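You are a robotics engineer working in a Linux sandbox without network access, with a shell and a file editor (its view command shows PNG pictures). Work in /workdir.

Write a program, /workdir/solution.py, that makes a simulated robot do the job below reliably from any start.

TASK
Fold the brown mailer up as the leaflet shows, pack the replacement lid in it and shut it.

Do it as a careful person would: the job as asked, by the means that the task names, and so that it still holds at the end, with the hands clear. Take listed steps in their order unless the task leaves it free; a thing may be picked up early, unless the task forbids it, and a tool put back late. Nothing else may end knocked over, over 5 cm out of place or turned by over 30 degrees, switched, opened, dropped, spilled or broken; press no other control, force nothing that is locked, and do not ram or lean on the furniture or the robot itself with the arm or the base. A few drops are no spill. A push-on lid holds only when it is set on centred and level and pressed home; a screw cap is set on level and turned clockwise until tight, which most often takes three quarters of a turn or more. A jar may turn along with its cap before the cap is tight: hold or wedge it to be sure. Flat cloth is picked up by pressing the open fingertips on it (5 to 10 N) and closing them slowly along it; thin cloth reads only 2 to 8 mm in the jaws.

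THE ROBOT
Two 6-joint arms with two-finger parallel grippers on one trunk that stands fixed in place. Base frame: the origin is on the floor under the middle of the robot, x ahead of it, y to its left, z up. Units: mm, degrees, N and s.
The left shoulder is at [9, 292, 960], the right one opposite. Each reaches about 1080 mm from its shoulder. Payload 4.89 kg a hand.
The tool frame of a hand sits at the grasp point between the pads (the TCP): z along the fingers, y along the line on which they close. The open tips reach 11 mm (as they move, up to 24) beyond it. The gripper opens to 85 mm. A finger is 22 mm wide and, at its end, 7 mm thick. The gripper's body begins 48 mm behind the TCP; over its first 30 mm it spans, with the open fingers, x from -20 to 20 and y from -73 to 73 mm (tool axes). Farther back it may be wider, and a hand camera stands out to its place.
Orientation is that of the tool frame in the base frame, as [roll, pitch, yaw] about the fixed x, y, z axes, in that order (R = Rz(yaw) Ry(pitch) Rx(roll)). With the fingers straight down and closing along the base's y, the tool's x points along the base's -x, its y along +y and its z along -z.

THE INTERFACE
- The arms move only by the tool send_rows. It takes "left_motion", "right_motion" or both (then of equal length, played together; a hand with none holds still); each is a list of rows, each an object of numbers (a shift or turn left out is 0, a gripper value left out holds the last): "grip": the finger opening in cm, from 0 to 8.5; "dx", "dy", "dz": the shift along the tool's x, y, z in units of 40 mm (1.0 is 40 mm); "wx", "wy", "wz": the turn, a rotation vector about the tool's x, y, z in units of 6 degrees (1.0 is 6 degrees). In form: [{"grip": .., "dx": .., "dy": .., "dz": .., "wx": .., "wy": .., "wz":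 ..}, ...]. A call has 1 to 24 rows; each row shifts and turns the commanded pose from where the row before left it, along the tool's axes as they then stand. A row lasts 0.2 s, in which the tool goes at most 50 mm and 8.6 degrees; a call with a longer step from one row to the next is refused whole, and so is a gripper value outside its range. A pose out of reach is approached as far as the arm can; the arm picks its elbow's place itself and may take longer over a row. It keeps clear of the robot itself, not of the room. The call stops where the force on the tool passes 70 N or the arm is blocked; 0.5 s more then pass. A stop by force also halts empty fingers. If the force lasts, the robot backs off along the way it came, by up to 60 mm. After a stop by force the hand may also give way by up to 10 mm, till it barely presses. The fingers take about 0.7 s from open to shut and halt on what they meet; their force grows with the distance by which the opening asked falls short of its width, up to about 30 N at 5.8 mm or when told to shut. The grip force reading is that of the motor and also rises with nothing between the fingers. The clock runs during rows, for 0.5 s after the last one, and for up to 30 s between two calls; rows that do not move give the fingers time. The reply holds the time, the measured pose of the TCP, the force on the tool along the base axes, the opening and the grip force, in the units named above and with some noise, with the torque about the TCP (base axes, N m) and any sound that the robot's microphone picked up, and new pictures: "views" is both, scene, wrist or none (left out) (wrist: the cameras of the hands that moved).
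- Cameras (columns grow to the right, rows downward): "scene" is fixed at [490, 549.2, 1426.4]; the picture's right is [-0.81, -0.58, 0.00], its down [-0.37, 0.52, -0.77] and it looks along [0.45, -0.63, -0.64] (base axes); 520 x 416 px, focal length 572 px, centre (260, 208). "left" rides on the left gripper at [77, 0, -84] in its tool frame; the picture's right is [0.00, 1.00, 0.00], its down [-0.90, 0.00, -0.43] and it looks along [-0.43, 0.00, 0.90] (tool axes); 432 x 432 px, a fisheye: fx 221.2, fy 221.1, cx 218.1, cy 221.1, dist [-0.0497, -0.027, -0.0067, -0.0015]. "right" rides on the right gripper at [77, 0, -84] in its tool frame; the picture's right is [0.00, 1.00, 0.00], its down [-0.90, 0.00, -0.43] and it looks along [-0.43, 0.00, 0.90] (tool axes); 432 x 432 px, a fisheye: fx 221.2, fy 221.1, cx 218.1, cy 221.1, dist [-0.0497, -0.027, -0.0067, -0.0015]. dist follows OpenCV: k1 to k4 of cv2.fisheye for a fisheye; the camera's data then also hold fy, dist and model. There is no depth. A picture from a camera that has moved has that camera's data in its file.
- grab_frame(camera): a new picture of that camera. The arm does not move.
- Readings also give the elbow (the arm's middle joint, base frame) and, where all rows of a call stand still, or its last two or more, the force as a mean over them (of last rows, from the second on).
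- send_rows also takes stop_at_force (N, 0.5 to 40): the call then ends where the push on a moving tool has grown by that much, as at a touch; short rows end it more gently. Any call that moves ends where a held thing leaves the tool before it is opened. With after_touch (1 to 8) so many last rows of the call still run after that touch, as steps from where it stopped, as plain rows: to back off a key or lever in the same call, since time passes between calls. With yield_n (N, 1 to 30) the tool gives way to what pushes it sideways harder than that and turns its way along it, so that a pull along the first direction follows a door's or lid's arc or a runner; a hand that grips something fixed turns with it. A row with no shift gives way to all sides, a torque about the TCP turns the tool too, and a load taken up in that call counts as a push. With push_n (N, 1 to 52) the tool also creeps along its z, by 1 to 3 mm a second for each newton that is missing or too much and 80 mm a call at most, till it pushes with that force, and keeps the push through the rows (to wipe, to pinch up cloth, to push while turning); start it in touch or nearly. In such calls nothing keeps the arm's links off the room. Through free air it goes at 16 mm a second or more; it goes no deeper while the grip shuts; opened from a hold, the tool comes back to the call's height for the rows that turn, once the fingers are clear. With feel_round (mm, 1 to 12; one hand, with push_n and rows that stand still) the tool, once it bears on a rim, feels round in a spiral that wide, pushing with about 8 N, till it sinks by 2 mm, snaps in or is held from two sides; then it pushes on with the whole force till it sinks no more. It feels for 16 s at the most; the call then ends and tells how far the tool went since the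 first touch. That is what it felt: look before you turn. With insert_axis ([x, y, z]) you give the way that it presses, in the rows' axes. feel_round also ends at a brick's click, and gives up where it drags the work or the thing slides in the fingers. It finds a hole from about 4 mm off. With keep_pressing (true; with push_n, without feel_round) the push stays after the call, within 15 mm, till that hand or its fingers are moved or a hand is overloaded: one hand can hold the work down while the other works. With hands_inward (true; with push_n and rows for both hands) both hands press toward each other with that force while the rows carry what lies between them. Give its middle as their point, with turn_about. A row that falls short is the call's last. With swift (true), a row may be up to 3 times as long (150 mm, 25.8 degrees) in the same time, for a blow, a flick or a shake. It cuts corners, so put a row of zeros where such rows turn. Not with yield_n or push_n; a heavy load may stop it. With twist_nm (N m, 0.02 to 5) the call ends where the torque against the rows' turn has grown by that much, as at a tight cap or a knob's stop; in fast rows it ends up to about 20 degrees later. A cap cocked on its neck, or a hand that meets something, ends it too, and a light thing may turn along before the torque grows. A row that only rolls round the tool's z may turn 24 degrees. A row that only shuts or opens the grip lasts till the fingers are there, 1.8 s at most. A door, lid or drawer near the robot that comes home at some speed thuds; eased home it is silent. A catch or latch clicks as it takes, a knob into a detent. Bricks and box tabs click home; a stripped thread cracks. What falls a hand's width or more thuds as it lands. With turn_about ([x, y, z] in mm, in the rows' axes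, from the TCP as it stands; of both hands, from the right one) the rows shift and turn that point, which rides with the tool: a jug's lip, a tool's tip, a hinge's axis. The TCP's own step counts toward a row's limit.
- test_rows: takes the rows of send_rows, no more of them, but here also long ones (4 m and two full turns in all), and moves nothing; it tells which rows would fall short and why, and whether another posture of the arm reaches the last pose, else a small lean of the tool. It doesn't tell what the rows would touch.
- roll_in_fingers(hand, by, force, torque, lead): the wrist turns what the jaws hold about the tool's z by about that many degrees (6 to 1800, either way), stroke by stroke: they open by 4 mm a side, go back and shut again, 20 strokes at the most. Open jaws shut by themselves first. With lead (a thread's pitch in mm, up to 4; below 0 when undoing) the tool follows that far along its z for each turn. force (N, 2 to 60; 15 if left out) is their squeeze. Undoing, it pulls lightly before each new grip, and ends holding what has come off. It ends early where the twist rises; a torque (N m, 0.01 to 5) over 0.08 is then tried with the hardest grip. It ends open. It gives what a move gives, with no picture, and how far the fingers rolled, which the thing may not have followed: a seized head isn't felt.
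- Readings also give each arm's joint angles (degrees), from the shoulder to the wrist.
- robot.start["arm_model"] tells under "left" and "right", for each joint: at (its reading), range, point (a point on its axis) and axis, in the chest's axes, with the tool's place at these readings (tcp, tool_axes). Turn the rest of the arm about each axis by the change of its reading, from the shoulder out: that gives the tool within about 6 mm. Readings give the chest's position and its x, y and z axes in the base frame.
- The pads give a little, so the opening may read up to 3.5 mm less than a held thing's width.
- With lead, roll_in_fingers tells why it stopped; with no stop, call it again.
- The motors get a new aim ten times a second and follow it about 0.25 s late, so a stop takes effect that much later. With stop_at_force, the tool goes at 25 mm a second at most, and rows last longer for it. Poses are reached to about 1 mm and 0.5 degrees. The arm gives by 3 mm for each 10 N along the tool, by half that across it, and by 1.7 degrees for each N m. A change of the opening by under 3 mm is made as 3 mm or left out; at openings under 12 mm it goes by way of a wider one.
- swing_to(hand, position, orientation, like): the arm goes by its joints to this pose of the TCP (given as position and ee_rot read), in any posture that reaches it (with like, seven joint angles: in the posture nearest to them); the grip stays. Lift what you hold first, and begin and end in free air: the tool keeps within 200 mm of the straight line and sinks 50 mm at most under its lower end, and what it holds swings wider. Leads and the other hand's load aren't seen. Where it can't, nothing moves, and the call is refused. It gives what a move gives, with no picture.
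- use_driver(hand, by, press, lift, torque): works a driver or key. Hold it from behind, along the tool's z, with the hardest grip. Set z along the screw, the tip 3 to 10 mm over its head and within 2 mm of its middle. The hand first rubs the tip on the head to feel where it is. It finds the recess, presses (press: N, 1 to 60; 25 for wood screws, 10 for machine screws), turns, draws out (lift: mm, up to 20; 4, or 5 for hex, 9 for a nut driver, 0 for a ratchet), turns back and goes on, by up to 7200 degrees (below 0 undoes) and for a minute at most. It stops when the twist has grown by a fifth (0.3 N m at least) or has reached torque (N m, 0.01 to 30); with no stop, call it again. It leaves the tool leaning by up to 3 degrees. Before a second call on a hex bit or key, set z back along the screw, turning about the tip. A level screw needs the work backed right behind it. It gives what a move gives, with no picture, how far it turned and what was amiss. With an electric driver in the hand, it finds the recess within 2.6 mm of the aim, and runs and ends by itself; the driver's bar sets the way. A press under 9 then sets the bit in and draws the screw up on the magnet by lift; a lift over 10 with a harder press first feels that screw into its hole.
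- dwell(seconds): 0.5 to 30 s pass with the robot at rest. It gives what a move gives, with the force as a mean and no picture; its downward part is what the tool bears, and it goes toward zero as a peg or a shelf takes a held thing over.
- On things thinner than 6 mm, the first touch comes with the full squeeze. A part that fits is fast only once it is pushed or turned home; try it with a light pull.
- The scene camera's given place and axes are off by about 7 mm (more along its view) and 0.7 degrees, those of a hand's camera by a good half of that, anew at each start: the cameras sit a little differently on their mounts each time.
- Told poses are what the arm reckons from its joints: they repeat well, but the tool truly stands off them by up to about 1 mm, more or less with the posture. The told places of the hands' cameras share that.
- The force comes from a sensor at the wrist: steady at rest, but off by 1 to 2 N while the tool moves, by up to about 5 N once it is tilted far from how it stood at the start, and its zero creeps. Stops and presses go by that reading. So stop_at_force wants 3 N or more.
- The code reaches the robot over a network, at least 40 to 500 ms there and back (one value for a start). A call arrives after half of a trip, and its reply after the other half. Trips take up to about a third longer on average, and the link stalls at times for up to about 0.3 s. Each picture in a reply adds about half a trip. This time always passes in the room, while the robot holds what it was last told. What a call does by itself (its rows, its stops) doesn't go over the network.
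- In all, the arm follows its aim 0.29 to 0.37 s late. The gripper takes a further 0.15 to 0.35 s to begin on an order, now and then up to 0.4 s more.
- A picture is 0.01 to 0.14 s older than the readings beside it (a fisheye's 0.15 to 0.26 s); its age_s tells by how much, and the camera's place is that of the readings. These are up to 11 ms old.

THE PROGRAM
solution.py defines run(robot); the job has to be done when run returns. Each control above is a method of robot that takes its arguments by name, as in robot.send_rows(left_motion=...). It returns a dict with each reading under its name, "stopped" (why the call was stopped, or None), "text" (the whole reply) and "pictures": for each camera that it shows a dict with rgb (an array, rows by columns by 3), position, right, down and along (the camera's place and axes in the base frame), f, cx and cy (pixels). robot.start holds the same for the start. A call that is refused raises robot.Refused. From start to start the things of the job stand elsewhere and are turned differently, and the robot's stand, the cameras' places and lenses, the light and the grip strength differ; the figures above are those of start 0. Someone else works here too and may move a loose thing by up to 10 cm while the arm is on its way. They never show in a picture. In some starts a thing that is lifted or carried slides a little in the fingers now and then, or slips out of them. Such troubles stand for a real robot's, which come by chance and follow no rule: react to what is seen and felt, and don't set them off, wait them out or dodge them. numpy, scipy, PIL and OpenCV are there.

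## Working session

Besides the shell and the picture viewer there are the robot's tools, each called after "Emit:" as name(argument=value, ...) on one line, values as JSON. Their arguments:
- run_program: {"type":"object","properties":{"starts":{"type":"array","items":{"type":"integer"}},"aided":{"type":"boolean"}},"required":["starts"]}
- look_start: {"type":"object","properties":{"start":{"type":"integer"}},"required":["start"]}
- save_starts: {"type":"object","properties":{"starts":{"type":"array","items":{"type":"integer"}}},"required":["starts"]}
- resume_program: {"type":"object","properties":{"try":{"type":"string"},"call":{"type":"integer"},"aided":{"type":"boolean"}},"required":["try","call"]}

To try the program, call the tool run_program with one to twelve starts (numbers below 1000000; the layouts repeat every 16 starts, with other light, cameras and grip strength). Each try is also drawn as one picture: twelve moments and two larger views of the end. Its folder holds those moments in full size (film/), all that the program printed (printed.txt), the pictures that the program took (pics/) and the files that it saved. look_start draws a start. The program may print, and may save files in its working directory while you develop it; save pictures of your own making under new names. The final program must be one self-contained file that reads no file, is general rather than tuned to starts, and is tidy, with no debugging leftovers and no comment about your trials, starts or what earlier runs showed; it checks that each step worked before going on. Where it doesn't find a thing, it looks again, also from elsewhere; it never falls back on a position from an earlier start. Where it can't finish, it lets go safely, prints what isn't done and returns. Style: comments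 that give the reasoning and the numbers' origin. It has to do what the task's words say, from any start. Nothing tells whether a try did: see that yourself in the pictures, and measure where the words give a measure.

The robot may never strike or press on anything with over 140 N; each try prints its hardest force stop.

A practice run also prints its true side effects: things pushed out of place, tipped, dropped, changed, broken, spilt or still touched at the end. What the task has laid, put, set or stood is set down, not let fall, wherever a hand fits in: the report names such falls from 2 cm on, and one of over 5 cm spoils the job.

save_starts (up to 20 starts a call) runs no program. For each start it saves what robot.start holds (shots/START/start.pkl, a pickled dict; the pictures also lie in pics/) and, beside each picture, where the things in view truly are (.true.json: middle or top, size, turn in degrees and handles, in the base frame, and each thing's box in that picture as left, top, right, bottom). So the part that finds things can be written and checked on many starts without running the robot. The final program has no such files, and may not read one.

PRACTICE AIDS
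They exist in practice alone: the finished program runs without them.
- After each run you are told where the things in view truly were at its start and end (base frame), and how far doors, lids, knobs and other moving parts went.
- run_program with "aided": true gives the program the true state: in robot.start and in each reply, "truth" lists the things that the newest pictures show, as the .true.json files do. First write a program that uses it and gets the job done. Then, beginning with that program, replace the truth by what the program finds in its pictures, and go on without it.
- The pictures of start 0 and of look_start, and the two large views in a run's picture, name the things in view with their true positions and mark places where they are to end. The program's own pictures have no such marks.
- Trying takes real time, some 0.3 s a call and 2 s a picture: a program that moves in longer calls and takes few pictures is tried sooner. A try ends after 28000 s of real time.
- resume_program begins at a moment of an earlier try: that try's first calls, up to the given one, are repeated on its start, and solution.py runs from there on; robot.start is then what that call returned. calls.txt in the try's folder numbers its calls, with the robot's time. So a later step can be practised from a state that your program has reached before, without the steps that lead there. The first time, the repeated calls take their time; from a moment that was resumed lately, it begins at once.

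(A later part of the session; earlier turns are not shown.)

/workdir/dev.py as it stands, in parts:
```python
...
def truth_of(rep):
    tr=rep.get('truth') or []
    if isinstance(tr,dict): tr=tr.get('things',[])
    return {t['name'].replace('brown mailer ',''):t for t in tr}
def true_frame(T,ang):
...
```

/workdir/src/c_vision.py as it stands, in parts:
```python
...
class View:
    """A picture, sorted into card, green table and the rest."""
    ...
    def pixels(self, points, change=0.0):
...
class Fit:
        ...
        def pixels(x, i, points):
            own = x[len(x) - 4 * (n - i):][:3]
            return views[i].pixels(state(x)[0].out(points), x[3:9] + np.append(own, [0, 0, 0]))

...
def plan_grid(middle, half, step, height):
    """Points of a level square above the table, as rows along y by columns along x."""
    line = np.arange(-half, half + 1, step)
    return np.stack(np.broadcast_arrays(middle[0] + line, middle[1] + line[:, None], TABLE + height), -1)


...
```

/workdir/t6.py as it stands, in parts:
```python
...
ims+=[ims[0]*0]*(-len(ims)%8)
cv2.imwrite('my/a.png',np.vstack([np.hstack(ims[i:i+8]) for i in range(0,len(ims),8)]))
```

```bash
cd /workdir; ./brief 6
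```

```text
/workdir/runs/073_start17/
 {#15 survey 1.44 0.82 [ 0.3 -0.3  0.6 -0.3 -0.1 -0.1]} {item [ -3.4   0.9 -16. ] at [663.6 104.3]} p[359.6 103.8 15.8] p[266.9 62.8 15.5] p[152.5 15.8 16.4] p[14. 5.1 -4.1] p[5.3 3.5 0.7] {item [ -2.   1. -16.] at [665.2 104. ]} {#107 survey far 0.87 [-0.8  0.4  0. ] [-2.1 -1.1 -3.2 -0.1 -0.1  0.1]} {#110 READY bench [626.5 244.5 740. ] -90.04987943943505} #193/0: back=86(87) lid=-9(-10) flap=4(4) Lbe=-19(-21) Rbe=-23(-21); #232/1: front=88(88) Lfe=-15(-17) Rfe=-17(-17) m0.84; #283/2: Rfe=83(90) Rbe=97(90) front=80(79) back=75(75); #359/3: Lfe=87(86) Lbe=91(90) front=89(89) back=87(88); #400/4: Lo=49(48); #446/5: Ro=52(50); #518/6: Ro=90(90) Rt=95(94) Ri=85(86) front=87(87) back=88(88); #585/7: Lo=89(90) Lt=94(92) Li=85(87) front=90(89) back=88(89); #625/8: Rw=98(96); #661/9: Lw=98(95); #699/10: lid=-3(-5) flap=52(54); {item [-0.4  2.2 24. ] at [667.2 104.2]} {STOP stopped in row 10 (right hand): the arm was blocked; the commanded pose is now the measured one} {#706 trouble the right hand was stopped: stopped in row 10 (right hand): the arm was blocked; the commanded pose is now the measured one: off [ 2.2 -0.9] 0.1 | Li=87 Lo=9} {#723 FAILED 11 packing the re | m 0.92 | err [-1.9  0.3  0.1] | bench [-0.4 34.9  2. ] |} {item [  0.3   1.8 -16. ] at [667.5 103.5]} {STOP stopped in row 10 (right hand): the arm was blocked; the commanded pose is now the measured one} {#730 trouble the right hand was stopped: stopped in row 10 (right hand): the arm was blocked; the commanded pose is now the measured one: off [ 1.9 -0.2] -0.0 | Li=87 Lo=} {#747 FAILED 11 packing the re | m 0.93 | err [-2.1  0.5  0.1] | bench [-0.6 35.1  2. ] |} {item [  0.    1.9 -16. ] at [667.3 103.7]} {STOP stopped in row 10 (right hand): the arm was blocked (forearm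 on something outside); the commanded pose is now the measur} {#754 trouble the right hand was stopped: stopped in row 10 (right hand): the arm was blocked (forearm on something outside); the commanded pose is now the measured one: o} {#769 FAILED 11 packing the re | m 0.93 | err [-2.   0.5  0.1] | bench [-0.5 35.2  2. ] |} {TROUBLE it failed three times} {#772 trouble: off [ 2.  -0.5] -0.1 | Li=87 Lo=90 Lt=92 Lw=95 flap=54 front=90 lid=-5 | l F[-1  0  0] w0.0 r F[ 0 -1  0] w0.0}
/workdir/runs/073_start20/
 {#17 survey 1.43 0.85 [ 2.7  0.3  2.5  0.  -0.2 -0.1]} {item [ -3.6   4.  -12. ] at [232.8 161.7]} p[-149.1 160.8 -9.7] p[-90.2 19.9 -0.2] p[ 2.1 6.8 -1.7] p[ 1.5 -1.4 -0.4] {item [ -12.8    2.9 -172. ] at [233.9 173.4]} {#83 survey far 0.88 [-1.2 -0.5  0. ] [ 1.2 -1.5  1.3  0.   0.2 -0.2]} {#87 READY bench [558.1 328.5 740. ] -44.8700933970299} #176/0: back=89(88) lid=-11(-10) flap=4(3) Lbe=-26(-26) Rbe=-26(-26); #215/1: front=90(90) Lfe=-22(-23) Rfe=-23(-23); #261/2: Rfe=92(89) Rbe=95(93) front=81(81) back=78(77); #330/3: Lfe=88(86) Lbe=89(90) front=91(90) back=90(89); #369/4: Lo=49(48); #407/5: Ro=52(51); #463/6: Ro=90(90) Rt=95(92) Ri=85(88) front=89(89) back=89(89); #529/7: Lo=89(90) Lt=94(93) Li=85(86) front=91(89) back=88(89); #569/8: Rw=94(96); #608/9: Lw=98(95); #650/10: lid=-4(-6) flap=51(54); {item [ -6.6   2.8 -12. ] at [230.4 168.3]} {meas True [-1.1 -0.4  8. ]} {#669 item gripped 58.9} {#672 item carried None True} {#688 item in box [np.float32(1.0), np.float32(1.0)]} #701/11:; #724/12: lid=44(45) flap=67(65); #771/13: lid=89(92) flap=79(88);
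/workdir/runs/073_start22/
 {#11 survey 1.41 0.84 [ 0.4 -1.1  0.9  0.5  0.2  0.1]} {item [-5.8  3.2  1. ] at [599.1 197. ]} p[263. 178.2 -92.2] p[199.3 132.9 -80. ] p[106.1 93.8 -66.3] p[ 87.1 32. -35. ] p[ 59.1 4.5 -34.8] p[ 7.3 21.2 -5.8] p[ 7.5 -1. -1.9] p[ 5.4 -0.9 -0.6] {item [-10.6  17.8 121. ] at [614.4 200.3]} {#142 survey far 0.83 [0.4 3.1 0. ] [ 2.1 -0.2 -0.4  0.  -0.1 -0.1]} {#145 READY bench [627.1 247.6 740. ] -89.73775600286973} #223/0: back=88(87) lid=-12(-12) flap=4(4) Lbe=-22(-24) Rbe=-23(-24); #262/1: front=90(90) Lfe=-22(-23) Rfe=-23(-23); #308/2: Rfe=88(88) Rbe=95(93) front=81(81) back=77(76); #374/3: Lfe=87(89) Lbe=91(92) front=91(90) back=89(89); #414/4: Lo=51(50); #448/5: Ro=52(50); #519/6: Ro=90(90) Rt=95(93) Ri=85(86) front=88(88) back=88(88); #576/7: Lo=89(90) Lt=94(94) Li=85(86) front=91(89) back=88(89); #613/8: Rw=92(92); #657/9: Lw=99(94); #705/10: lid=-4(-5) flap=54(56); {item [-6.1  1.7  1. ] at [598.2 196.3]} {meas True [-0.2  3.8  1. ]} {#722 item gripped 58.9} {#726 item carried None True} {#744 item in box [np.float32(1.0), np.float32(1.0)]} #758/11:; #778/12: lid=43(44) flap=66(67); #830/13: lid=89(92) flap=88(88) m0.81;
/workdir/runs/073_start23/
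 {#17 survey 1.53 0.88 [-0.  -6.6  1.2  0.2 -0.1 -0. ]} {item [13.2  5.8 19. ] at [239.1  90.5]} {meas True [ 3.1 -2.  -1. ]} {#38 item gripped 58.8} {#40 item carried None True} {item [ 12.9 -12.4 -21. ] at [229.6 279.8]} p[-236.3 160.9 42.7] p[-131.2 43.6 42. ] p[-140.8 -17.6 10.5] p[-13.9 -26. -9.8] p[-11.9 1.1 2.7] p[-7.5 0.4 -0.1] {item [-749.3  -33.9  139. ] at [-283.5 -283.7]} {#137 survey far 0.92 [-1.5  3.3  0. ] [ 0.3  1.  -0.1 -0.1  0.4  0.2]} {#141 READY bench [587.4 367.5 740. ] -45.25072260933385} #223/0: back=88(88) lid=-9(-9) flap=4(4) Lbe=-25(-24) Rbe=-25(-24); #261/1: front=90(90) Lfe=-22(-23) Rfe=-23(-23); #302/2: Rfe=92(88) Rbe=91(90) front=82(82) back=78(78); #361/3: Lfe=86(88) Lbe=91(92) front=86(85) back=89(89); #395/4: Lo=51(50); #433/5: Ro=51(50); #494/6: Ro=90(90) Rt=95(92) Ri=85(87) front=88(88) back=88(89); #557/7: Lo=89(90) Lt=95(93) Li=85(86) front=91(89) back=87(89); #601/8: Rw=96(95); #638/9: Lw=100(97); #688/10: lid=-4(-5) flap=51(54); {item [  6.1 -16.9 -21. ] at [226.6 273.8]} {meas True [ 6.4 -2.9 -1. ]} {#703 item gripped 58.4} {#707 item carried None True} {#725 item in box [np.float32(1.0), np.float32(1.0)]} #738/11:; #764/12: lid=44(45) flap=68(67); #810/13: lid=89(92) flap=85(88) m0.85;
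/workdir/runs/073_start27/
 {#16 survey 1.41 0.82 [-1.1  2.1  4.8 -0.1 -0.2 -0.1]} {item [-6.1 -6.4 -1. ] at [623.3 231.9]} p[295. 125.1 27. ] p[163.9 91.2 6.1] p[59.1 66.5 6.1] p[49.4 63.1 2.7] {TEXT left hand out of reach, approached as far as the arm can: row 5 (row 5: joint 3 at its end (1 is at the shoulder); short by 10.0 mm and 0.0 degrees)} p[15.8 2.4 -1.9] p[ 4.8 2.2 -0.1] {item [-7.2 -6.  -1. ] at [626.2 230.6]} {#114 survey far 0.84 [1.1 0.5 0. ] [ 1.8 -4.3 -2.8  0.1 -0.   0.1]} {#116 READY bench [623.6 248.3 740. ] -89.65936500006485} #196/0: back=88(88) lid=-12(-12) flap=4(4) Lbe=-25(-27) Rbe=-27(-27); #227/1: front=88(88) Lfe=-13(-14) Rfe=-14(-14); #277/2: Rfe=84(88) Rbe=91(91) front=79(79) back=78(78); #346/3: Lfe=86(90) Lbe=93(90) front=86(85) back=89(90); #381/4: Lo=47(47); #422/5: Ro=51(50); #480/6: Ro=90(90) Rt=95(93) Ri=85(86) front=88(88) back=88(89); #546/7: Lo=89(90) Lt=95(94) Li=85(86) front=90(89) back=87(89) m0.84; #582/8: Rw=97(97); #618/9: Lw=98(94); #663/10: lid=-4(-5) flap=53(54); {item [-14.4  -4.5  -1. ] at [631.9 235.2]} {STOP stopped in row 12 (right hand): the arm was blocked; the commanded pose is now the measured one} {#670 trouble the right hand was stopped: stopped in row 12 (right hand): the arm was blocked; the commanded pose is now the measured one: off [-1.   2.4] -0.5 | Li=86 Lo=} {#689 FAILED 11 packing the re | m 0.90 | err [ 1.2 -2.4  0.4] | bench [ 2.7 34.8  0.8] |} {item [-2.5  0.1 -1. ] at [627.9 223.1]} {STOP stopped in row 12 (right hand): the arm was blocked; the commanded pose is now the measured one} {#696 trouble the right hand was stopped: stopped in row 12 (right hand): the arm was blocked; the commanded pose is now the measured one: off [-1.1  2.5] -0.5 | Li=86 Lo=} {#711 FAILED 11 packing the re | m 0.91 | err [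 1.3 -2.4  0.4] | bench [ 2.8 34.8  0.8] |} {item [-2.5  0.1 -1. ] at [628.  223.1]} {STOP stopped in row 12 (right hand): the arm was blocked (forearm on something outside); the commanded pose is now the measur} {#718 trouble the right hand was stopped: stopped in row 12 (right hand): the arm was blocked (forearm on something outside); the commanded pose is now the measured one: o} {#739 FAILED 11 packing the re | m 0.91 | err [ 1.2 -2.5  0.4] | bench [ 2.7 34.7  0.8] |} {TROUBLE it failed three times} {#742 trouble: off [-1.   2.6] -0.4 | Li=86 Lo=90 Lt=93 Lw=94 flap=54 front=90 lid=-5 | l F[0 1 0] w0.0 r F[0 0 0] w0.0}
/workdir/runs/073_start45/
 {#15 survey 1.50 0.87 [ 1.6  1.1  6.9  0.2 -0.3 -0.1]} {item [  4.8   6.  -11. ] at [137.3 153.8]} {meas True [2.1 1.3 9. ]} {#40 item gripped 58.3} {#42 item carried None True} {item [ -2.2   8.1 108. ] at [210.4 288. ]} p[-191.2 157.6 -22.8] p[-151. 28.2 -2.8] p[ 9.5 3.2 -2.4] p[2.5 1.7 0.2] {item [ -3.9  18.2 -12. ] at [227.6 291.8]} {#112 survey far 0.88 [2.9 0.6 0. ] [-1.5 -2.3  0.9  0.2  0.1 -0. ]} {#116 READY bench [552.4 326.9 740. ] -44.67772079483736} #203/0: back=89(89) lid=-10(-11) flap=2(3) Lbe=-31(-29) Rbe=-31(-29); #243/1: front=89(88) Lfe=-15(-16) Rfe=-17(-16) m0.84; #289/2: Rfe=87(90) Rbe=90(89) front=79(79) back=79(80); #356/3: Lfe=87(91) Lbe=93(88) front=87(86) back=90(91); #387/4: Lo=45(45); #427/5: Ro=50(49); #496/6: Ro=90(90) Rt=95(91) Ri=85(88) front=88(88) back=89(90); #555/7: Lo=88(90) Lt=94(93) Li=85(86) front=91(89) back=87(90); #598/8: Rw=100(100); #640/9: Lw=99(95); #678/10: lid=-2(-4) flap=52(54); {item [ -5.8  10.7 108. ] at [219.9 292.8]} {meas True [  1.3  -1.6 -12. ]} {#692 item gripped 58.3} {#696 item carried None True} {#716 item in box [np.float32(1.0), np.float32(1.0)]} #728/11:; #750/12: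 lid=44(45) flap=67(66); #800/13: lid=90(92) flap=79(88);
```

View /workdir/runs/073_start17/film.png

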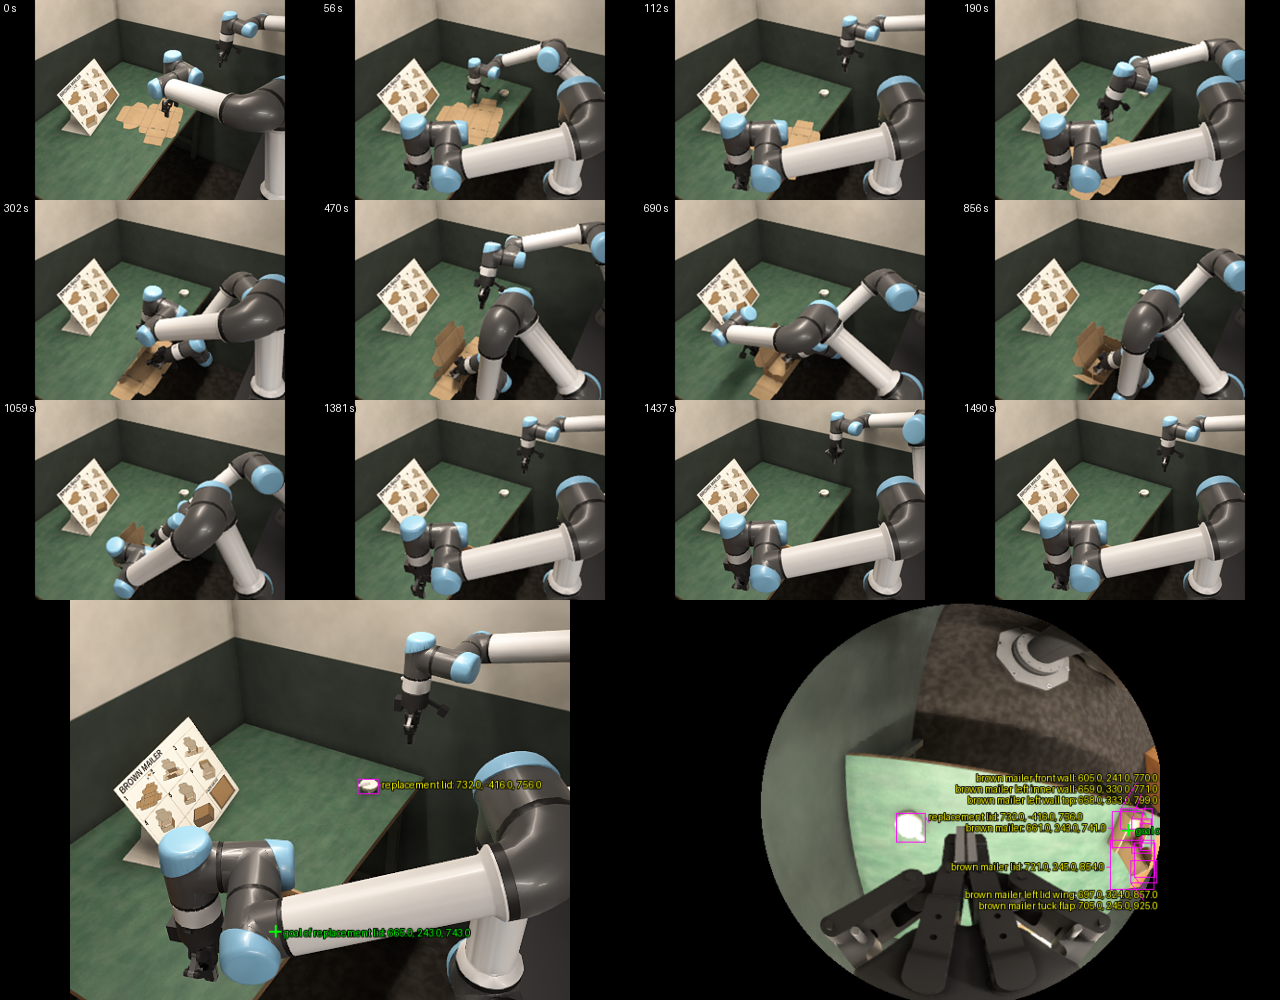

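```bash
cd /workdir && sed -n '698,710p' runs/073_start17/calls.txt | cut -c1-250; cat kin.py; cat chk.py
```

```text
698 1402.2 s send_rows
699 1403.3 s send_rows
700 1403.5 s grab_frame
701 1403.8 s grab_frame
702 1404.0 s grab_frame
703 1407.4 s send_rows
704 1407.5 s grab_frame
705 1407.8 s grab_frame
706 1408.0 s grab_frame
707 1409.3 s send_rows
708 1410.4 s send_rows
709 1411.6 s send_rows
710 1412.8 s send_rows
import numpy as np
from devlib import *
SG={'left':1,'right':-1}
def ik(h,p,R):
    """points of the arm for the start branch; returns dict or None"""
    s=SG[h]; B=np.array([60,420*s,960.]); z=R[:,2]; W=p-242*z
    d=W-B; r=np.hypot(d[0],d[1])
    if r<140: return None
    az=np.arctan2(d[1],d[0])+s*np.arcsin(134/r)
    f=np.array([np.cos(az),np.sin(az),0]); lat=np.array([-f[1],f[0],0]); inb=-s*lat
    a5=np.cross(z,lat); n=np.linalg.norm(a5)
    if n<0.2: return None
    a5/=n            # wrist-2 axis, pointing from wrist 1 to wrist 2
    W2=W-100*a5; W1=W2-127*inb
    q=W1-B; x=q@f; y=q[2]; L=np.hypot(x,y)
    if L>816.5 or L<40: return dict(ok=False,L=L)
    flex=np.arccos(np.clip((L*L-425**2-392.2**2)/(2*425*392.2),-1,1))
    el=np.arctan2(y,x)+np.arctan2(392.2*np.sin(flex),425+392.2*np.cos(flex))
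    E=B+425*(np.cos(el)*f+np.array([0,0,np.sin(el)]))
    q2=90-np.degrees(el); q7=np.degrees(np.arctan2(R[:,1]@a5,-(R[:,0]@a5)))*-s
    caps=[(B+138*inb,E+138*inb,58,'upper'),(E+150*inb,E-40*inb,58,'elbow'),(E+7*inb,W1,45,'fore'),(W1-20*inb,W2,45,'w1'),(W2-20*a5,W,45,'w2'),(W-20*z,p-100*z,42,'w3'),
      (p-68*z+45*R[:,1],p-68*z-45*R[:,1],25,'link'),(p-60*z,p+10*z,15,'fing'),(p-97*z,p-97*z+80*R[:,0],22,'cam')]
    return dict(ok=np.degrees(flex)<=164 and -95<=q2<=112,L=L,flex=np.degrees(flex),q1=-s*np.degrees(az),q2=q2,q7=q7,caps=caps,E=E+138*inb,W=W,W1=W1)
def segd(a,b,c,d):
    t=np.linspace(0,1,13)[:,None]; P=a+(b-a)*t; u=d-c
    k=np.clip((P-c)@u/(u@u),0,1)[:,None]
    return np.linalg.norm(P-c-k*u,axis=1).min()
def clear(A,B):
    return min((segd(a,b,c,d)-r-q,n,m) for a,b,r,n in A['caps'] for c,d,q,m in B['caps'])
def low(A): return min((min(a[2],b[2])-r-740,n) for a,b,r,n in A['caps'] if n not in('fing',))
if __name__=='__main__':
    import pickle
    for k in (0,3,5):
        s=pickle.load(open('shots/%d/start.pkl'%k,'rb'))
        for h in SG:
            a=ik(h,np.array(s[h+'_position']),rpy(s[h+'_ee_rot']))
            print(h,s[h+'_joint angles'],s[h+'_elbow'],'|',np.array([a['q1'],a['q2'],a['flex'],a['q7']]),a['E'])
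# offline checks: reach, arm-arm, gripper vs panels
import kin
from dev import *
STANDS={'A':Frame(625,250,-90),'B':Frame(587,364,-45),'C':Frame(559,327,-45)}
def boxpts(x0,x1,y0,y1,b0,b1,st=4):
    g=np.array(np.meshgrid(steps(x0,x1,st),steps(y0,y1,st),steps(b0,b1,st))).reshape(3,-1).T
    m=(g[:,0]==x0)|(g[:,0]==x1)|(g[:,1]==y0)|(g[:,1]==y1)|(g[:,2]==b0)|(g[:,2]==b1)
    return g[m]*[1,1,-1]
def cloud(w):
    """gripper surface points in tool axes from the tips; dict part->points"""
    t=tip_length(w); out={}
    f=[]
    for b in np.arange(0,39,1.5):
        th=np.interp(b,[0,5,8,38],[6.5,7,13,13])
        for sy in(-1,1):
            for x in np.linspace(-11,11,9):
                for y in np.linspace(0,th,5): f.append([x,sy*(w/2+y),-b])
    out['fing']=np.array(f); f=[]
    for b in np.arange(39,t+100,3):
        hw=np.interp(b,[38,48,t+68,t+80,t+100],[w/2+13,w/2+30,65+w/10,65,43])
        for sy in(-1,1):
            for x in np.linspace(-19.5,19.5,7)*min(1,.6+(b-39)/30):
                for y in np.linspace(w/2 if b<t+52 else 0,hw,9): f.append([x,sy*y,-b])
    out['link']=np.array(f)
    a=np.radians(np.arange(0,360,10)); out['body']=np.array([[40*np.cos(q),42*np.sin(q),-b] for q in a for b in np.arange(t+80,t+200,6)])
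    out['box']=boxpts(-58,-30,-17,17,t+85,t+130,6); out['cam']=boxpts(40,100,-15,15,t+80,t+115,6)
    return out
def gaps(tip,R,w,folds,skip=()):
    res=[]
    for part,P in cloud(w).items():
        W=tip+P@R.T
        for n,p in PANELS.items():
            if n in skip: continue
            Q,t=placed(n,folds); L=(W-t)@Q
            d=depth_in(p[3],L[:,:2]); dz=np.abs(L[:,2]-1.5)-1.5
            g=np.where((d>0)&(dz<0),-np.minimum(d,3),np.hypot(np.maximum(-d,0),np.maximum(dz,0))).min()
            res.append((g,part,short(n)))
    return sorted(res)
def arm(st,s,tip,R,w=0,box=None):
    b=STANDS[st] if box is None else STANDS[st].moved(*box); Rw=b.axes@R
    return kin.ik('left' if s<0 else 'right',b.out(tip)-Rw[:,2]*tip_length(w),Rw)
def wallB(A):
    return min(WALL[0]-max(a@unit([1,-1,0]),b@unit([1,-1,0]))-r for a,b,r,n in A['caps'])
WALL=[516]
def show(tag,s,tip,R,w=0,folds=None,other=None,skip=(),box=None):
    o='%-14s %s '%(tag,np.round(tip).astype(int))
    for st in 'AB':
        A=arm(st,s,tip,R,w,box)
        if A is None or 'caps' not in A: o+='| %s FAR %s '%(st,A and round(A['L'])); continue
        o+='| %s%s L%d q7 %d low %d'%(st,'' if A['ok'] else '!',A['L'],A['q7'],kin.low(A)[0])
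        if st=='B' and s>0: o+=' wall %d'%wallB(A)
        if other is not None:
            Bq=arm(st,-s,*other,box=box)
            if Bq and 'caps' in Bq: c=kin.clear(A,Bq); o+=' cl %d %s/%s'%c
        o+=' '
    if folds is not None: o+='| '+' '.join('%s-%s %.0f'%(p,n,g) for g,p,n in gaps(tip,R,w,folds,skip)[:3])
    print(o)
def az(a,s=1): return vec(s*np.cos(np.radians(a)),np.sin(np.radians(a)),0)
from scipy.spatial import cKDTree
import functools
cloud=functools.lru_cache(None)(cloud)
def allpts(tip,R,w): return tip+np.vstack(list(cloud(w).values()))[::2]@R.T
def armclear(A,B):
    hand=('link','fing','cam','w3')
    return min((kin.segd(a,b,c,d)-r-q,n,m) for a,b,r,n in A['caps'] for c,d,q,m in B['caps'] if not(n in hand[:3] and m in hand) and not (m in hand[:3] and n in hand))
def score(s,tip,R,w,folds,other,skip=(),tree=None,stands='AB',box=None):
    """dict of margins (mm-like)"""
    m={}
    for st in stands:
        A=arm(st,s,tip,R,w,box)
        if A is None or 'caps' not in A: return {'reach'+st:-99}
        m['far'+st]=(810-A['L'])/2; m['near'+st]=(A['L']-155)/2; m['q7'+st]=(165-abs(A['q7'])); m['low'+st]=kin.low(A)[0]
        if st=='B': m['wall']=wallB(A)/2
        if other is not None:
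            Bq=arm(st,-s,*other,box=box); c=armclear(A,Bq); m['arms%s %s/%s'%(st,c[1],c[2])]=c[0]/2
    if other is not None:
        tree=tree or cKDTree(allpts(*other)); m['hands']=tree.query(allpts(tip,R,w),distance_upper_bound=120)[0].min()/2
    if folds is not None:
        for g,p,n in gaps(tip,R,w,folds):
            if n in skip and p=='fing': continue
            m[p+'-'+n]=g*1.5; break
    return m
def worst(m,n=3): return ' '.join('%s=%.0f'%(k,v) for k,v in sorted(m.items(),key=lambda kv:kv[1])[:n])
```

```bash
cd /workdir && cat src/c_vision.py; cat fake.py; cat t3.py; ls runs/073_start17
```

```text
# ---------------------------------------------------------------- seeing

class View:
    """A picture, sorted into card, green table and the rest."""

    def __init__(self, name, picture, mount=np.zeros(6)):
        self.name, self.picture, self.mount = name, picture, mount
        self.rgb = picture['rgb'].astype(np.float32)
        R, G, B = cv2.GaussianBlur(self.rgb, (0, 0), 0.6).transpose(2, 0, 1) + 1
        # Colours are taken relative to the table's, which cancels the camera's gain and cast.
        table = (G > 1.1 * R) & (G > 1.04 * B) & (G > 70)
        r, g, b = (c / (np.median(c[table]) if table.sum() > 2000 else usual) for c, usual in zip((R, G, B), (125, 160, 133)))
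        glare = (R > 0.95 * G) & (R > 205)
        self.card = ((r > 1.3 * g) & (b < 0.69 * r) & (R > 35) | glare).astype(np.float32)
        self.green = ((r < 1.15 * g) & (g > 0.5) & ~glare).astype(np.float32)
        pale = ((r > 1.17 * g) & (b > 0.7 * r) & (g > 0.75)).astype(np.float32)
        self.pale = cv2.morphologyEx(pale, cv2.MORPH_OPEN, np.ones((3, 3)))  # without the seam where card meets green
        self.dark = (g < 0.5).astype(np.float32)

    def camera(self, change=0.0):
        """Its place and axes; mount is the shift and turn by which it sits otherwise than told."""
        axes = np.column_stack([self.picture[k] for k in ('right', 'down', 'along')])
        mount = self.mount + change
        return self.picture['position'] + axes @ mount[:3], axes @ Rotation.from_rotvec(mount[3:], degrees=True).as_matrix()

    def pixels(self, points, change=0.0):
        (eye, axes), p = self.camera(change), self.picture
        x, y, z = np.moveaxis((points - eye) @ axes, -1, 0)
        aside = np.hypot(x, y) + 1e-9
        angle = np.arctan2(aside, z)
        if p.get('model') == 'fisheye':
            scale, seen = angle * np.polyval([*p['dist'][::-1], 1], angle ** 2) / aside, angle < 1.0
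        else:
            scale, seen = 1 / np.maximum(z, 1e-9), z > 0
        uv = np.stack([p['cx'] + p['f'] * x * scale, p['cy'] + p.get('fy', p['f']) * y * scale], -1) - 0.5
        return np.where(seen[..., None], uv, -1e3)

    @staticmethod
    def at(image, uv):
        """The image's values at a two-dimensional array of pixels; 0 outside."""
        return cv2.remap(image, uv.astype(np.float32), None, cv2.INTER_LINEAR)

    def edges(self, uv, normal, reach, inside, outside):
        """How far along each normal the nearest change from inside to outside lies; nan where none is in reach."""
        t = np.arange(-reach - 3, reach + 3.1, 0.5)
        line = uv[:, None] + t[:, None] * normal[:, None]
        a, b = self.at(inside, line), self.at(outside, line)
        n = len(t) - 12
        score = sum(a[:, k:k + n] + b[:, 12 - k:12 - k + n] for k in range(6)) / 12
        best = (score - 0.12 * np.abs(t[6:-6]) / reach).argmax(1)
        # The edge is where the colour has come halfway, which the area under its course tells to a fraction of a pixel.
        rows = np.arange(len(uv))
        colours = self.at(self.rgb, line)[rows[:, None], best[:, None] + np.arange(1, 12)]
        step = colours[:, :1] - colours[:, -1:]
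        course = np.clip(((colours - colours[:, -1:]) * step).sum(-1) / ((step ** 2).sum(-1) + 1), 0, 1)
        return np.where(score[rows, best] > 0.75, t[best + 1] + 0.5 * course.sum(1) - 0.25, np.nan)


def _edge_samples(outline):
    """Points 7 mm apart round a panel, and the outline's direction there."""
    corners, points, ways = np.array([[*p, 0] for p in outline], float), [], []
    for a, b in zip(corners, np.roll(corners, -1, 0)):
        n = max(1, round(np.linalg.norm(b - a) / 7))
        points += list(a + np.outer((np.arange(n) + 0.5) / n, b - a))
        ways += [unit(b - a)] * n
    return np.array(points), np.array(ways)


EDGE_SAMPLES = {name: _edge_samples(panel[3]) for name, panel in PANELS.items()}


def hits_card(eye, points, folds):
    """Whether the lines of sight from eye through these points, both in the box frame, meet a panel."""
    hit = np.zeros(len(points), bool)
    for name, panel in PANELS.items():
        Q, t = placed(name, folds)
        start, way = (eye - t) @ Q, (points - eye) @ Q
        for face in (0, CARD):
            hit |= depth_in(panel[3], (start + way * (face - start[2]) / (way[:, 2:] + 1e-9))[:, :2]) > 0
    return hit


def silhouette(view, box, folds):
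    """The mailer's outline in a view: {panel: its points on the flat blank}, and the points 4 mm outside of them."""
    eye, rim, beside = box.into(view.camera()[0]), [], []
    for name, (points, ways) in EDGE_SAMPLES.items():
        Q, t = placed(name, folds)
        out = np.cross(points - (eye - t) @ Q, ways)
        out *= (np.sign((out * (points - points.mean(0))).sum(1)) / np.linalg.norm(out, axis=1))[:, None]
        rim.append(points + CARD * (out[:, 2:] > 0) * Z)
        beside.append((rim[-1] + 4 * out) @ Q.T + t)
    beside = np.vstack(beside)
    free = ~hits_card(eye, beside, folds)
    parts = np.split(free, np.cumsum([len(r) for r in rim]))
    return {name: r[part] for name, r, part in zip(PANELS, rim, parts)}, beside[free]


def folded(rim, folds):
    return np.vstack([on_panel(name, folds, *points.T) for name, points in rim.items()])


class Fit:
    """The mailer's pose and fold angles that best explain its outline in some views.

    doubts holds, for each fold that is to be measured, by how many degrees it may be off.  With calibrate, the
    camera's mount is measured too, which takes views from different heights and turns of the hand.
    """

    def __init__(self, views, box, folds=(), doubts=(), reach=14, calibrate=False):
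        folds, doubts, n = dict(folds), dict(doubts), len(views)
        # Unknowns and their spreads: pose, mount, folds; for each view the arm's own error and the edges' bloom.
        spread = np.concatenate([[50, 50, 20], vec(2.5, 2.5, 6, 0.25, 0.25, 0.25) if calibrate else [1e-3] * 6,
                                 list(doubts.values()), np.tile([0.4, 0.4, 0.4, 0.6], n)])

        def state(x):
            return box.moved(*x[:3]), {**folds, **{k: folds.get(k, 0) + v for k, v in zip(doubts, x[9:])}}

        def pixels(x, i, points):
            own = x[len(x) - 4 * (n - i):][:3]
            return views[i].pixels(state(x)[0].out(points), x[3:9] + np.append(own, [0, 0, 0]))

        x = np.zeros(len(spread))
        for reach in np.maximum(reach * vec(1, 1, 0.6, 0.35, 0, 0), 3):
            found = []
            for i, view in enumerate(views):
                rim, beside = silhouette(view, *state(x))
                uv = pixels(x, i, folded(rim, state(x)[1]))
                normal = pixels(x, i, beside) - uv
                normal /= np.linalg.norm(normal, axis=1, keepdims=True) + 1e-9
                off = view.edges(uv, normal, round(reach), view.card, 1 - view.card)
                found.append((rim, normal, uv + off[:, None] * normal))

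            def misses(x):
                return np.concatenate([((pixels(x, i, folded(rim, state(x)[1])) - edge) * normal).sum(1)
                                       + x[len(x) - 4 * (n - i) + 3] for i, (rim, normal, edge) in enumerate(found)])

            miss = misses(x)
            seen = np.isfinite(miss)
            slope = np.column_stack([misses(x + 1e-3 * e * spread)[seen] - miss[seen] for e in np.eye(len(x))]) * 1e3
            step = np.zeros(len(x))
            for _ in range(8):  # least squares, in which far-off points count less and less
                weight = 1 / (1 + ((miss[seen] + slope @ step) / (reach / 4)) ** 2) / (reach / 3) ** 2
                step = -np.linalg.solve(slope.T @ (weight[:, None] * slope) + np.eye(len(x)),
                                        slope.T @ (weight * miss[seen]) + x / spread)
            x = x + step * spread
        (self.box, self.folds), self.mount = state(x), views[0].mount + x[3:9]
        # The share of the outline that was found where it should be.
        self.match = np.mean(np.abs(np.nan_to_num(misses(x), nan=99)) < 1.5)
        self.debug = found, x  # DEV


def search_box(views, box, folds):
    """The pose within 130 mm and 40 degrees of box that has card 8 mm inside the outline and none 8 mm outside."""
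    poses, score = np.mgrid[-130:131:10, -130:131:10, -40:41:5].reshape(3, -1).T, 0
    for view in views:
        rim, beside = silhouette(view, box, folds)
        rim = folded(rim, folds)
        for sign in (1, -1):
            points = np.tile((rim - 2 * sign * (beside - rim))[::2], (len(poses), 1, 1))
            points[..., :2] = carried(poses[:, None], points)
            score += sign * view.at(view.card, view.pixels(box.out(points))).mean(1)
    return box.moved(*poses[score.argmax()])


def plan_grid(middle, half, step, height):
    """Points of a level square above the table, as rows along y by columns along x."""
    line = np.arange(-half, half + 1, step)
    return np.stack(np.broadcast_arrays(middle[0] + line, middle[1] + line[:, None], TABLE + height), -1)


def on_plan(views, grid, mask):
    """The most that any view's mask(view) shows at the grid's points."""
    return np.max([view.at(mask(view), view.pixels(grid)) for view in views], 0)


def search(own, ground, depth, size, grid, yaw_step):
    """Where a shape lies on a plan of its own colour and the ground's: (frame, score), 2 for a perfect match.

    depth(xy) tells how far points lie inside the shape.  What hides it counts neither for it nor against it.
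    """
    own = own * (1 - ground)
    step, best = grid[0, 1, 0] - grid[0, 0, 0], (None, -np.inf)
    patch = plan_grid((0, 0), np.ceil(1.3 * size / step) * step, step, 0)[..., :2]
    for yaw in np.arange(-180.0, 180, yaw_step):
        deep = depth(carried(vec(0, 0, -yaw), patch))
        # The ring round the shape counts less next to it, where height and bloom widen the shape.
        inside, ring = (m / m.sum() for m in (deep > -0.5, np.clip(-deep - 1, 0, 12) * (deep > -0.08 * size - 14)))
        score = cv2.filter2D(own - 2 * ground, -1, inside) + cv2.filter2D(ground - 2 * own, -1, ring)
        at = np.unravel_index(score.argmax(), score.shape)
        if score[at] > best[1]:
            best = Frame(*grid[at][:2], yaw), score[at]
    return best


def depth_in_item(xy):
    """The replacement lid from above: a disc, and a lever 14 mm wide that sticks out along -x."""
    lever = depth_in([(0, -7), (0, 7), (-46, 7), (-46, -7)], xy)
    return np.maximum(ITEM_WIDTH / 2 - np.linalg.norm(xy, axis=-1), lever)


def search_blank(views, middle, half):
    grid = plan_grid(middle, half, 6, CARD)
    card, ground = on_plan(views, grid, lambda v: v.card), on_plan(views, grid, lambda v: v.green)
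    return search(card, ground, depth_in_blank, FLAP_END, grid, 5)


def search_item(view, middle, half, step):
    grid = plan_grid(middle, half, step, 14)
    pale, ground = on_plan([view], grid, lambda v: v.pale), on_plan([view], grid, lambda v: v.green + v.card * (1 - v.pale))
    return search(pale, ground, depth_in_item, 50, grid, 10 * step)


def clutter_map(views, box, bench):
    """A function that tells how far bench points lie from what stands at the back of the table, such as the leaflet."""
    step, half = 6, 900
    grid = plan_grid((0, 0), half, step, -TABLE)
    taken = on_plan(views, bench.out(grid), lambda v: 1 - v.green - v.dark) - on_plan(views, bench.out(grid), lambda v: v.green)
    taken = (taken > 0.5) & (grid[..., 1] > FLAP_END + 50) & (depth_in_blank(box.into(bench.out(grid))[..., :2]) < -8)
    taken = cv2.morphologyEx(np.uint8(taken), cv2.MORPH_OPEN, np.ones((3, 3)))
    gap = step * (cv2.distanceTransform(1 - taken, cv2.DIST_L2, 5) - cv2.distanceTransform(taken, cv2.DIST_L2, 5))
    return lambda xy: gap[tuple(np.clip(np.rint((xy.T[::-1] + half) / step), 0, len(gap) - 1).astype(int))].T


def item_in_box(view, box):
    """The largest share of a disc of the lid's size inside the box that is whiter than the card there."""
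    uv = view.pixels(box.out(np.mgrid[-84:85:2, -50:51:2, 22:23].T[0]))
    white = view.at(view.rgb[..., 2] / (view.rgb[..., 0] + 1), uv)
    white = view.at(view.pale, uv) * (white > np.median(white) + 0.12)
    disc = np.linalg.norm(np.mgrid[-24:25:2, -24:25:2], axis=0) <= 24
    return cv2.filter2D(white, -1, disc / disc.sum())[12:-12, 12:-12].max()


def table_edge(views, thing):
    """The straight edge between green and floor that parts the robot from a thing on the table, or None.

    It is given as a frame whose y points into the table.
    """
    grid, points = plan_grid(thing, 520, 4, 0), []
    for view in views:
        uv = view.pixels(grid)
        green, dark = (cv2.dilate(np.uint8(view.at(m, uv) > 0.5), np.ones((3, 3))) for m in (view.green, view.dark))
        points.append(grid[green & dark > 0][:, :2])
    points, best = np.vstack(points), (80, None)
    for yaw in np.arange(-180, 180, 0.5):
        inward = heading(yaw + 90)
        if inward @ thing[:2] > 150:
            count, depths = np.histogram(points @ inward, np.arange(100, inward @ thing[:2], 4))
            count = count[:-1] + count[1:]
            if count.max() > best[0]:
                best = count.max(), Frame(*depths[count.argmax() + 1] * inward, yaw)
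    if best[1] is None:
        return None
    edge = best[1].moved(best[1].into(thing)[0])
    along, misses = np.arange(-400.0, 401, 5), []
    for view in views:
        uv = view.pixels(edge.out(np.outer(along, X)))
        normal = view.pixels(edge.out(np.outer(along, X) - Y)) - uv
        scale = np.linalg.norm(normal, axis=1) + 1e-9
        misses.append(-view.edges(uv, normal / scale[:, None], 8, view.green, view.dark) / scale)
    along, misses = np.tile(along, len(views)), np.concatenate(misses)
    seen = np.isfinite(misses)
    if seen.sum() < 25:
        return None
    shift, slope = least_squares(lambda v: v[0] + v[1] * along[seen] - misses[seen], [0, 0], loss='soft_l1').x
    return edge.moved(0, shift, np.degrees(slope))
# kinematic dry run: reports the worst margins between marks
from chk import *
import pickle
def panelpts(k,folds):
    o=np.array(PANELS[k][3],float); P=np.vstack([o+t*(np.roll(o,-1,0)-o) for t in(0,.25,.5,.75)]); Q,t=placed(k,folds)
    return np.column_stack([P,np.full(len(P),1.5)])@Q.T+t
class Fake:
    def __init__(s,k):
        s.start=pickle.load(open('shots/%d/start.pkl'%k,'rb')); s.job=None; s.M={}; s.k=0
        s.P={h:[np.array(s.start[h+'_position'],float),Rotation.from_euler('xyz',s.start[h+'_ee_rot'],degrees=True).as_matrix(),85.] for h in('left','right')}
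        s.q7={}
    def reply(s,stopped=None):
        r={'stopped':stopped,'text':''}
        for h,(p,R,w) in s.P.items():
            r[h+'_position']=p.copy(); r[h+'_ee_rot']=Rotation.from_matrix(R).as_euler('xyz',degrees=True); r[h+'_gripper_width']=max(w,9 if p[2]<820 else 3); r[h+'_ft_force']=[0,0,0]
        return r
    def grab_frame(s,camera): return s.reply()
    def dwell(s,seconds): return s.reply()
    def note(s,k,v,h):
        j=s.job; p,R,w=s.P[h]
        if v<s.M.get(k,(1e9,))[0]: s.M[k]=(v,np.round(j.box.into(p+R[:,2]*tip_length(w))).astype(int))
    def check(s,h):
        j=s.job; p,R,w=s.P[h]; A=kin.ik(h,p,R); o='left' if h=='right' else 'right'; n=h[0]+':'
        if A is None or 'caps' not in A: return s.note(n+'reach',-99 if A is None else 816-A['L'],h)
        s.note(n+'far',816-A['L']+15,h); s.note(n+'near',A['L']-140,h); s.note(n+'q7',175-abs(A['q7'])+15,h)
        if j.bench.yaw>-60: s.note(n+'wall',wallB(A),h)
        for a,b,r,nm in A['caps']:
            if nm not in('fing','link','cam'):
                for q in(a,b,(a+b)/2):
                    q=j.bench.into(q); s.note(n+'table',np.hypot(max(0,-35-q[1]),q[2])-r,h)
        if s.panels and j.folds:
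            PP=j.box.out(np.vstack([panelpts(k,j.folds) for k in PANELS]))
            for a,b,r,nm in A['caps']:
                if nm not in('fing','link','cam','w3'):
                    u=b-a; k=np.clip((PP-a)@u/(u@u),0,1)[:,None]
                    s.note(n+nm+'/card',np.linalg.norm(PP-a-k*u,axis=1).min()-r,h)
        B=kin.ik(o,*s.P[o][:2])
        if B and 'caps' in B: c=armclear(A,B); s.note(n+'arms %s.%s'%c[1:],c[0],h)
        tip=j.box.into(p+R[:,2]*tip_length(w)); Rb=j.box.axes.T@R
        po,Ro,wo=s.P[o]
        if np.linalg.norm(po-p)<300:
            s.note(n+'hands',cKDTree(allpts(po+Ro[:,2]*tip_length(wo),Ro,round(wo))).query(allpts(p+R[:,2]*tip_length(w),R,round(w))[::3],distance_upper_bound=100)[0].min(),h)
        if tip[2]<280 and s.panels:
            for g,part,nm in gaps(tip,Rb,round(w),j.folds)[:6]:
                s.note(n+part+'-'+nm,g*3,h)
    panels=True
    def send_rows(s,left_motion=None,right_motion=None,**o):
        for h,rows in(('left',left_motion),('right',right_motion)):
            if not rows: continue
            if o.get('stop_at_force',9)<8: rows=rows[:max(1,len(rows)//2)]
            for i,r in enumerate(rows):
                p,R,w=s.P[h]; d=np.array([r.get(k,0) for k in('dx','dy','dz')])*40
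                s.P[h]=[p+R@d,R@Rotation.from_rotvec(np.radians([6*r.get(k,0) for k in('wx','wy','wz')])).as_matrix(),r.get('grip',w/10)*10]
                if np.linalg.norm(d)>12 or i%3==0 or i==len(rows)-1: s.check(h)
        return {**s.reply('touch' if o.get('stop_at_force',9)<8 else None),'text':'heard: click, click'}
class Dry(Job):
    limit=25
    def __init__(s,st,folds={}):
        r=Fake(0 if st=='A' else 3); super().__init__(r); r.job=s; s.box=s.bench=STANDS[st]; s.folds=dict(folds); s.st=st; WALL[0]=555 if st=="B" else 548
        r.panels=False; s.rest(1); s.rest(-1); r.M={}; r.panels=True
    def mark(s,what):
        M=s.robot.M; s.robot.M={}
        print(s.st,what,'::',' '.join('%s=%.0f%s'%(k,v/(3 if '-' in k else 1),str(p).replace('  ',' ')) for k,(v,p) in sorted(M.items(),key=lambda kv:kv[1][0])[:7] if v<s.limit))
    def find_box(s,*a): s.look_at_box(False); s.rest(s.m)
    def view(s,c): return None
    def find_item(s,*a): pass

def dry_all(st,only=None,panels=False):
    j=Dry(st); j.robot.panels=panels; j.mark=lambda w:None
    for h in j.hands.values(): h.bear=lambda *a:True
    for k,(what,step,how,aims) in enumerate(j.plan()):
        if k!=11 and (only is None or k in only):
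            step(*how); Dry.mark(j,f'{k} {what[:16]}')
        if k==10 and only is not None and 10 not in only: j.box=j.box.moved(0,36)
        j.folds.update({n:a[0] for n,a in aims.items()})
    return j
from fake import *
folds={'back':90,'front':90,'lid':-5,'flap':54}
for s in(1,-1): folds.update({('outer',s):90,('top',s):93,('inner',s):86,('wing',s):95,('front ear',s):90,('back ear',s):90})
def dense(k):
    o=np.array(PANELS[k][3],float); P=np.vstack([o+t*(np.roll(o,-1,0)-o) for t in np.arange(0,1,.1)]); Q,t=placed(k,folds)
    return np.column_stack([P,np.full(len(P),1.5)])@Q.T+t
PP=np.vstack([dense(k) for k in PANELS])
def clr(st,s,tip,R):
    A=arm(st,s,tip,R,60,(0,36,0))
    if A is None or 'caps' not in A: return -99,'reach'
    P=STANDS[st].moved(0,36).out(PP); o=[]
    for a,b,r,nm in A['caps']:
        if nm not in('fing','link'):
            u=b-a; k=np.clip((P-a)@u/(u@u),0,1)[:,None]; o.append((np.linalg.norm(P-a-k*u,axis=1).min()-r,nm))
    return min(o)
if __name__=='__main__':
  for st,s in (('C',-1),('B',-1),('A',1),('A',-1)):
    print(st,s,'base',STANDS[st].moved(0,36).into([60,-420*s,740]))
    for lean in (0,17):
      for z in (18,45):
        R=leaning(lean,-Y,-Y); print(' lean',lean,'z',z)
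        for y in (250,200,150,100,50,0,-40):
            print('   y',y,' '.join('%4.0f %-4s'%clr(st,s,vec(x,y,z),R) for x in ((-260,-215,-165,165,215,260) if s<0 else (165,215,260))))
calls.txt
data.pkl
film
film.png
log.txt
pics
printed.txt
solution.py
states.pkl
```

```bash
cd /workdir && cat > t4.py <<'E'
from fake import *
import json
ims=[]
for k in range(16):
    st=pickle.load(open(f'shots/{k}/start.pkl','rb'))
    T={}
    for f in glob.glob(f'shots/{k}/pics/*.true.json'):
        d=json.load(open(f)); d=d.get('things',d) if isinstance(d,dict) else d
        T.update({t['name']:t for t in d})
    it=T.get('replacement lid'); b=T.get('brown mailer'); lf=T.get('leaflet')
    print(k,'item',it and (it['centre'][:2],it['yaw']),'box',b and (b['centre'][:2],b['yaw']),'leaflet',lf and lf['centre'][:2],'R',st['right_position'],'L',st['left_position'])
    if k in(0,1,11,12):
        for c in('scene','right'):
            v=View(c,st['pictures'][c]); g=plan_grid((800,-300),600,3,0)
            im=v.at(v.rgb,v.pixels(g)).astype(np.uint8)[...,::-1].copy()
            for y in(-700,-650,-600,-550): cv2.line(im,(0,(y+900)//3),(40,(y+900)//3),(0,0,255)); cv2.putText(im,str(y),(42,(y+900)//3+4),0,.35,(0,0,255))
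            ims.append(im)
cv2.imwrite('my/a.png',np.vstack([np.hstack(ims[0::2]),np.hstack(ims[1::2])]))
E
python3 t4.py
```

```text
0 item ([722.0, -381.0], 53.0) box ([783.0, -115.0], -50.0) leaflet None R [424.9, -366.5, 1065.8] L [614.8, 53.0, 1001.5]
1 item ([732.0, -416.0], -124.0) box ([730.0, -118.0], -74.0) leaflet None R [436.0, -352.8, 1028.9] L [554.3, 82.7, 1061.3]
2 item ([779.0, -208.0], -92.0) box ([704.0, 99.0], -82.0) leaflet None R [675.5, -268.5, 974.1] L [607.8, 338.9, 1034.2]
3 item ([691.0, 350.0], 157.0) box ([598.0, 566.0], 8.0) leaflet None R [555.3, 80.1, 1011.3] L [453.2, 562.1, 1011.5]
4 item None box ([565.0, 548.0], -54.0) leaflet None R [474.3, 5.6, 1026.1] L [407.6, 578.0, 1042.7]
5 item ([680.0, 354.0], 130.0) box ([488.0, 555.0], -51.0) leaflet None R [474.2, 11.2, 1034.5] L [493.8, 546.2, 1022.5]
6 item ([827.0, -348.0], 179.0) box ([805.0, -13.0], 178.0) leaflet None R [640.9, -404.3, 1011.0] L [641.1, 202.6, 1004.5]
7 item ([800.0, 258.0], 1.0) box ([534.0, 653.0], -2.0) leaflet None R [556.4, 66.2, 1044.8] L [457.8, 491.5, 975.4]
8 item ([594.0, 353.0], 47.0) box ([469.0, 646.0], -37.0) leaflet None R [465.6, 88.1, 996.5] L [318.4, 790.5, 1046.4]
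9 item ([681.0, 388.0], -156.0) box ([456.0, 560.0], -55.0) leaflet None R [469.3, 64.8, 1072.0] L [460.9, 553.2, 1035.9]
10 item ([686.0, -339.0], 31.0) box ([732.0, -92.0], -67.0) leaflet None R [562.3, -424.9, 1066.7] L [553.6, 86.6, 1007.7]
11 item ([854.0, -381.0], 141.0) box ([751.0, -46.0], -63.0) leaflet None R [515.2, -362.7, 986.0] L [536.7, 164.5, 1054.4]
12 item ([779.0, -241.0], 162.0) box ([721.0, 31.0], -110.0) leaflet None R [580.3, -254.0, 1019.1] L [657.2, 180.0, 1024.9]
13 item ([761.0, 360.0], -129.0) box ([536.0, 573.0], -68.0) leaflet None R [468.6, 73.1, 1027.4] L [407.9, 484.9, 1016.8]
14 item ([593.0, 388.0], -73.0) box ([506.0, 572.0], -87.0) leaflet None R [474.5, 9.5, 1053.3] L [416.5, 605.6, 1002.3]
15 item ([749.0, -205.0], 152.0) box ([756.0, -9.0], -133.0) leaflet None R [675.5, -426.0, 1053.1] L [572.0, 158.6, 1052.0]
```

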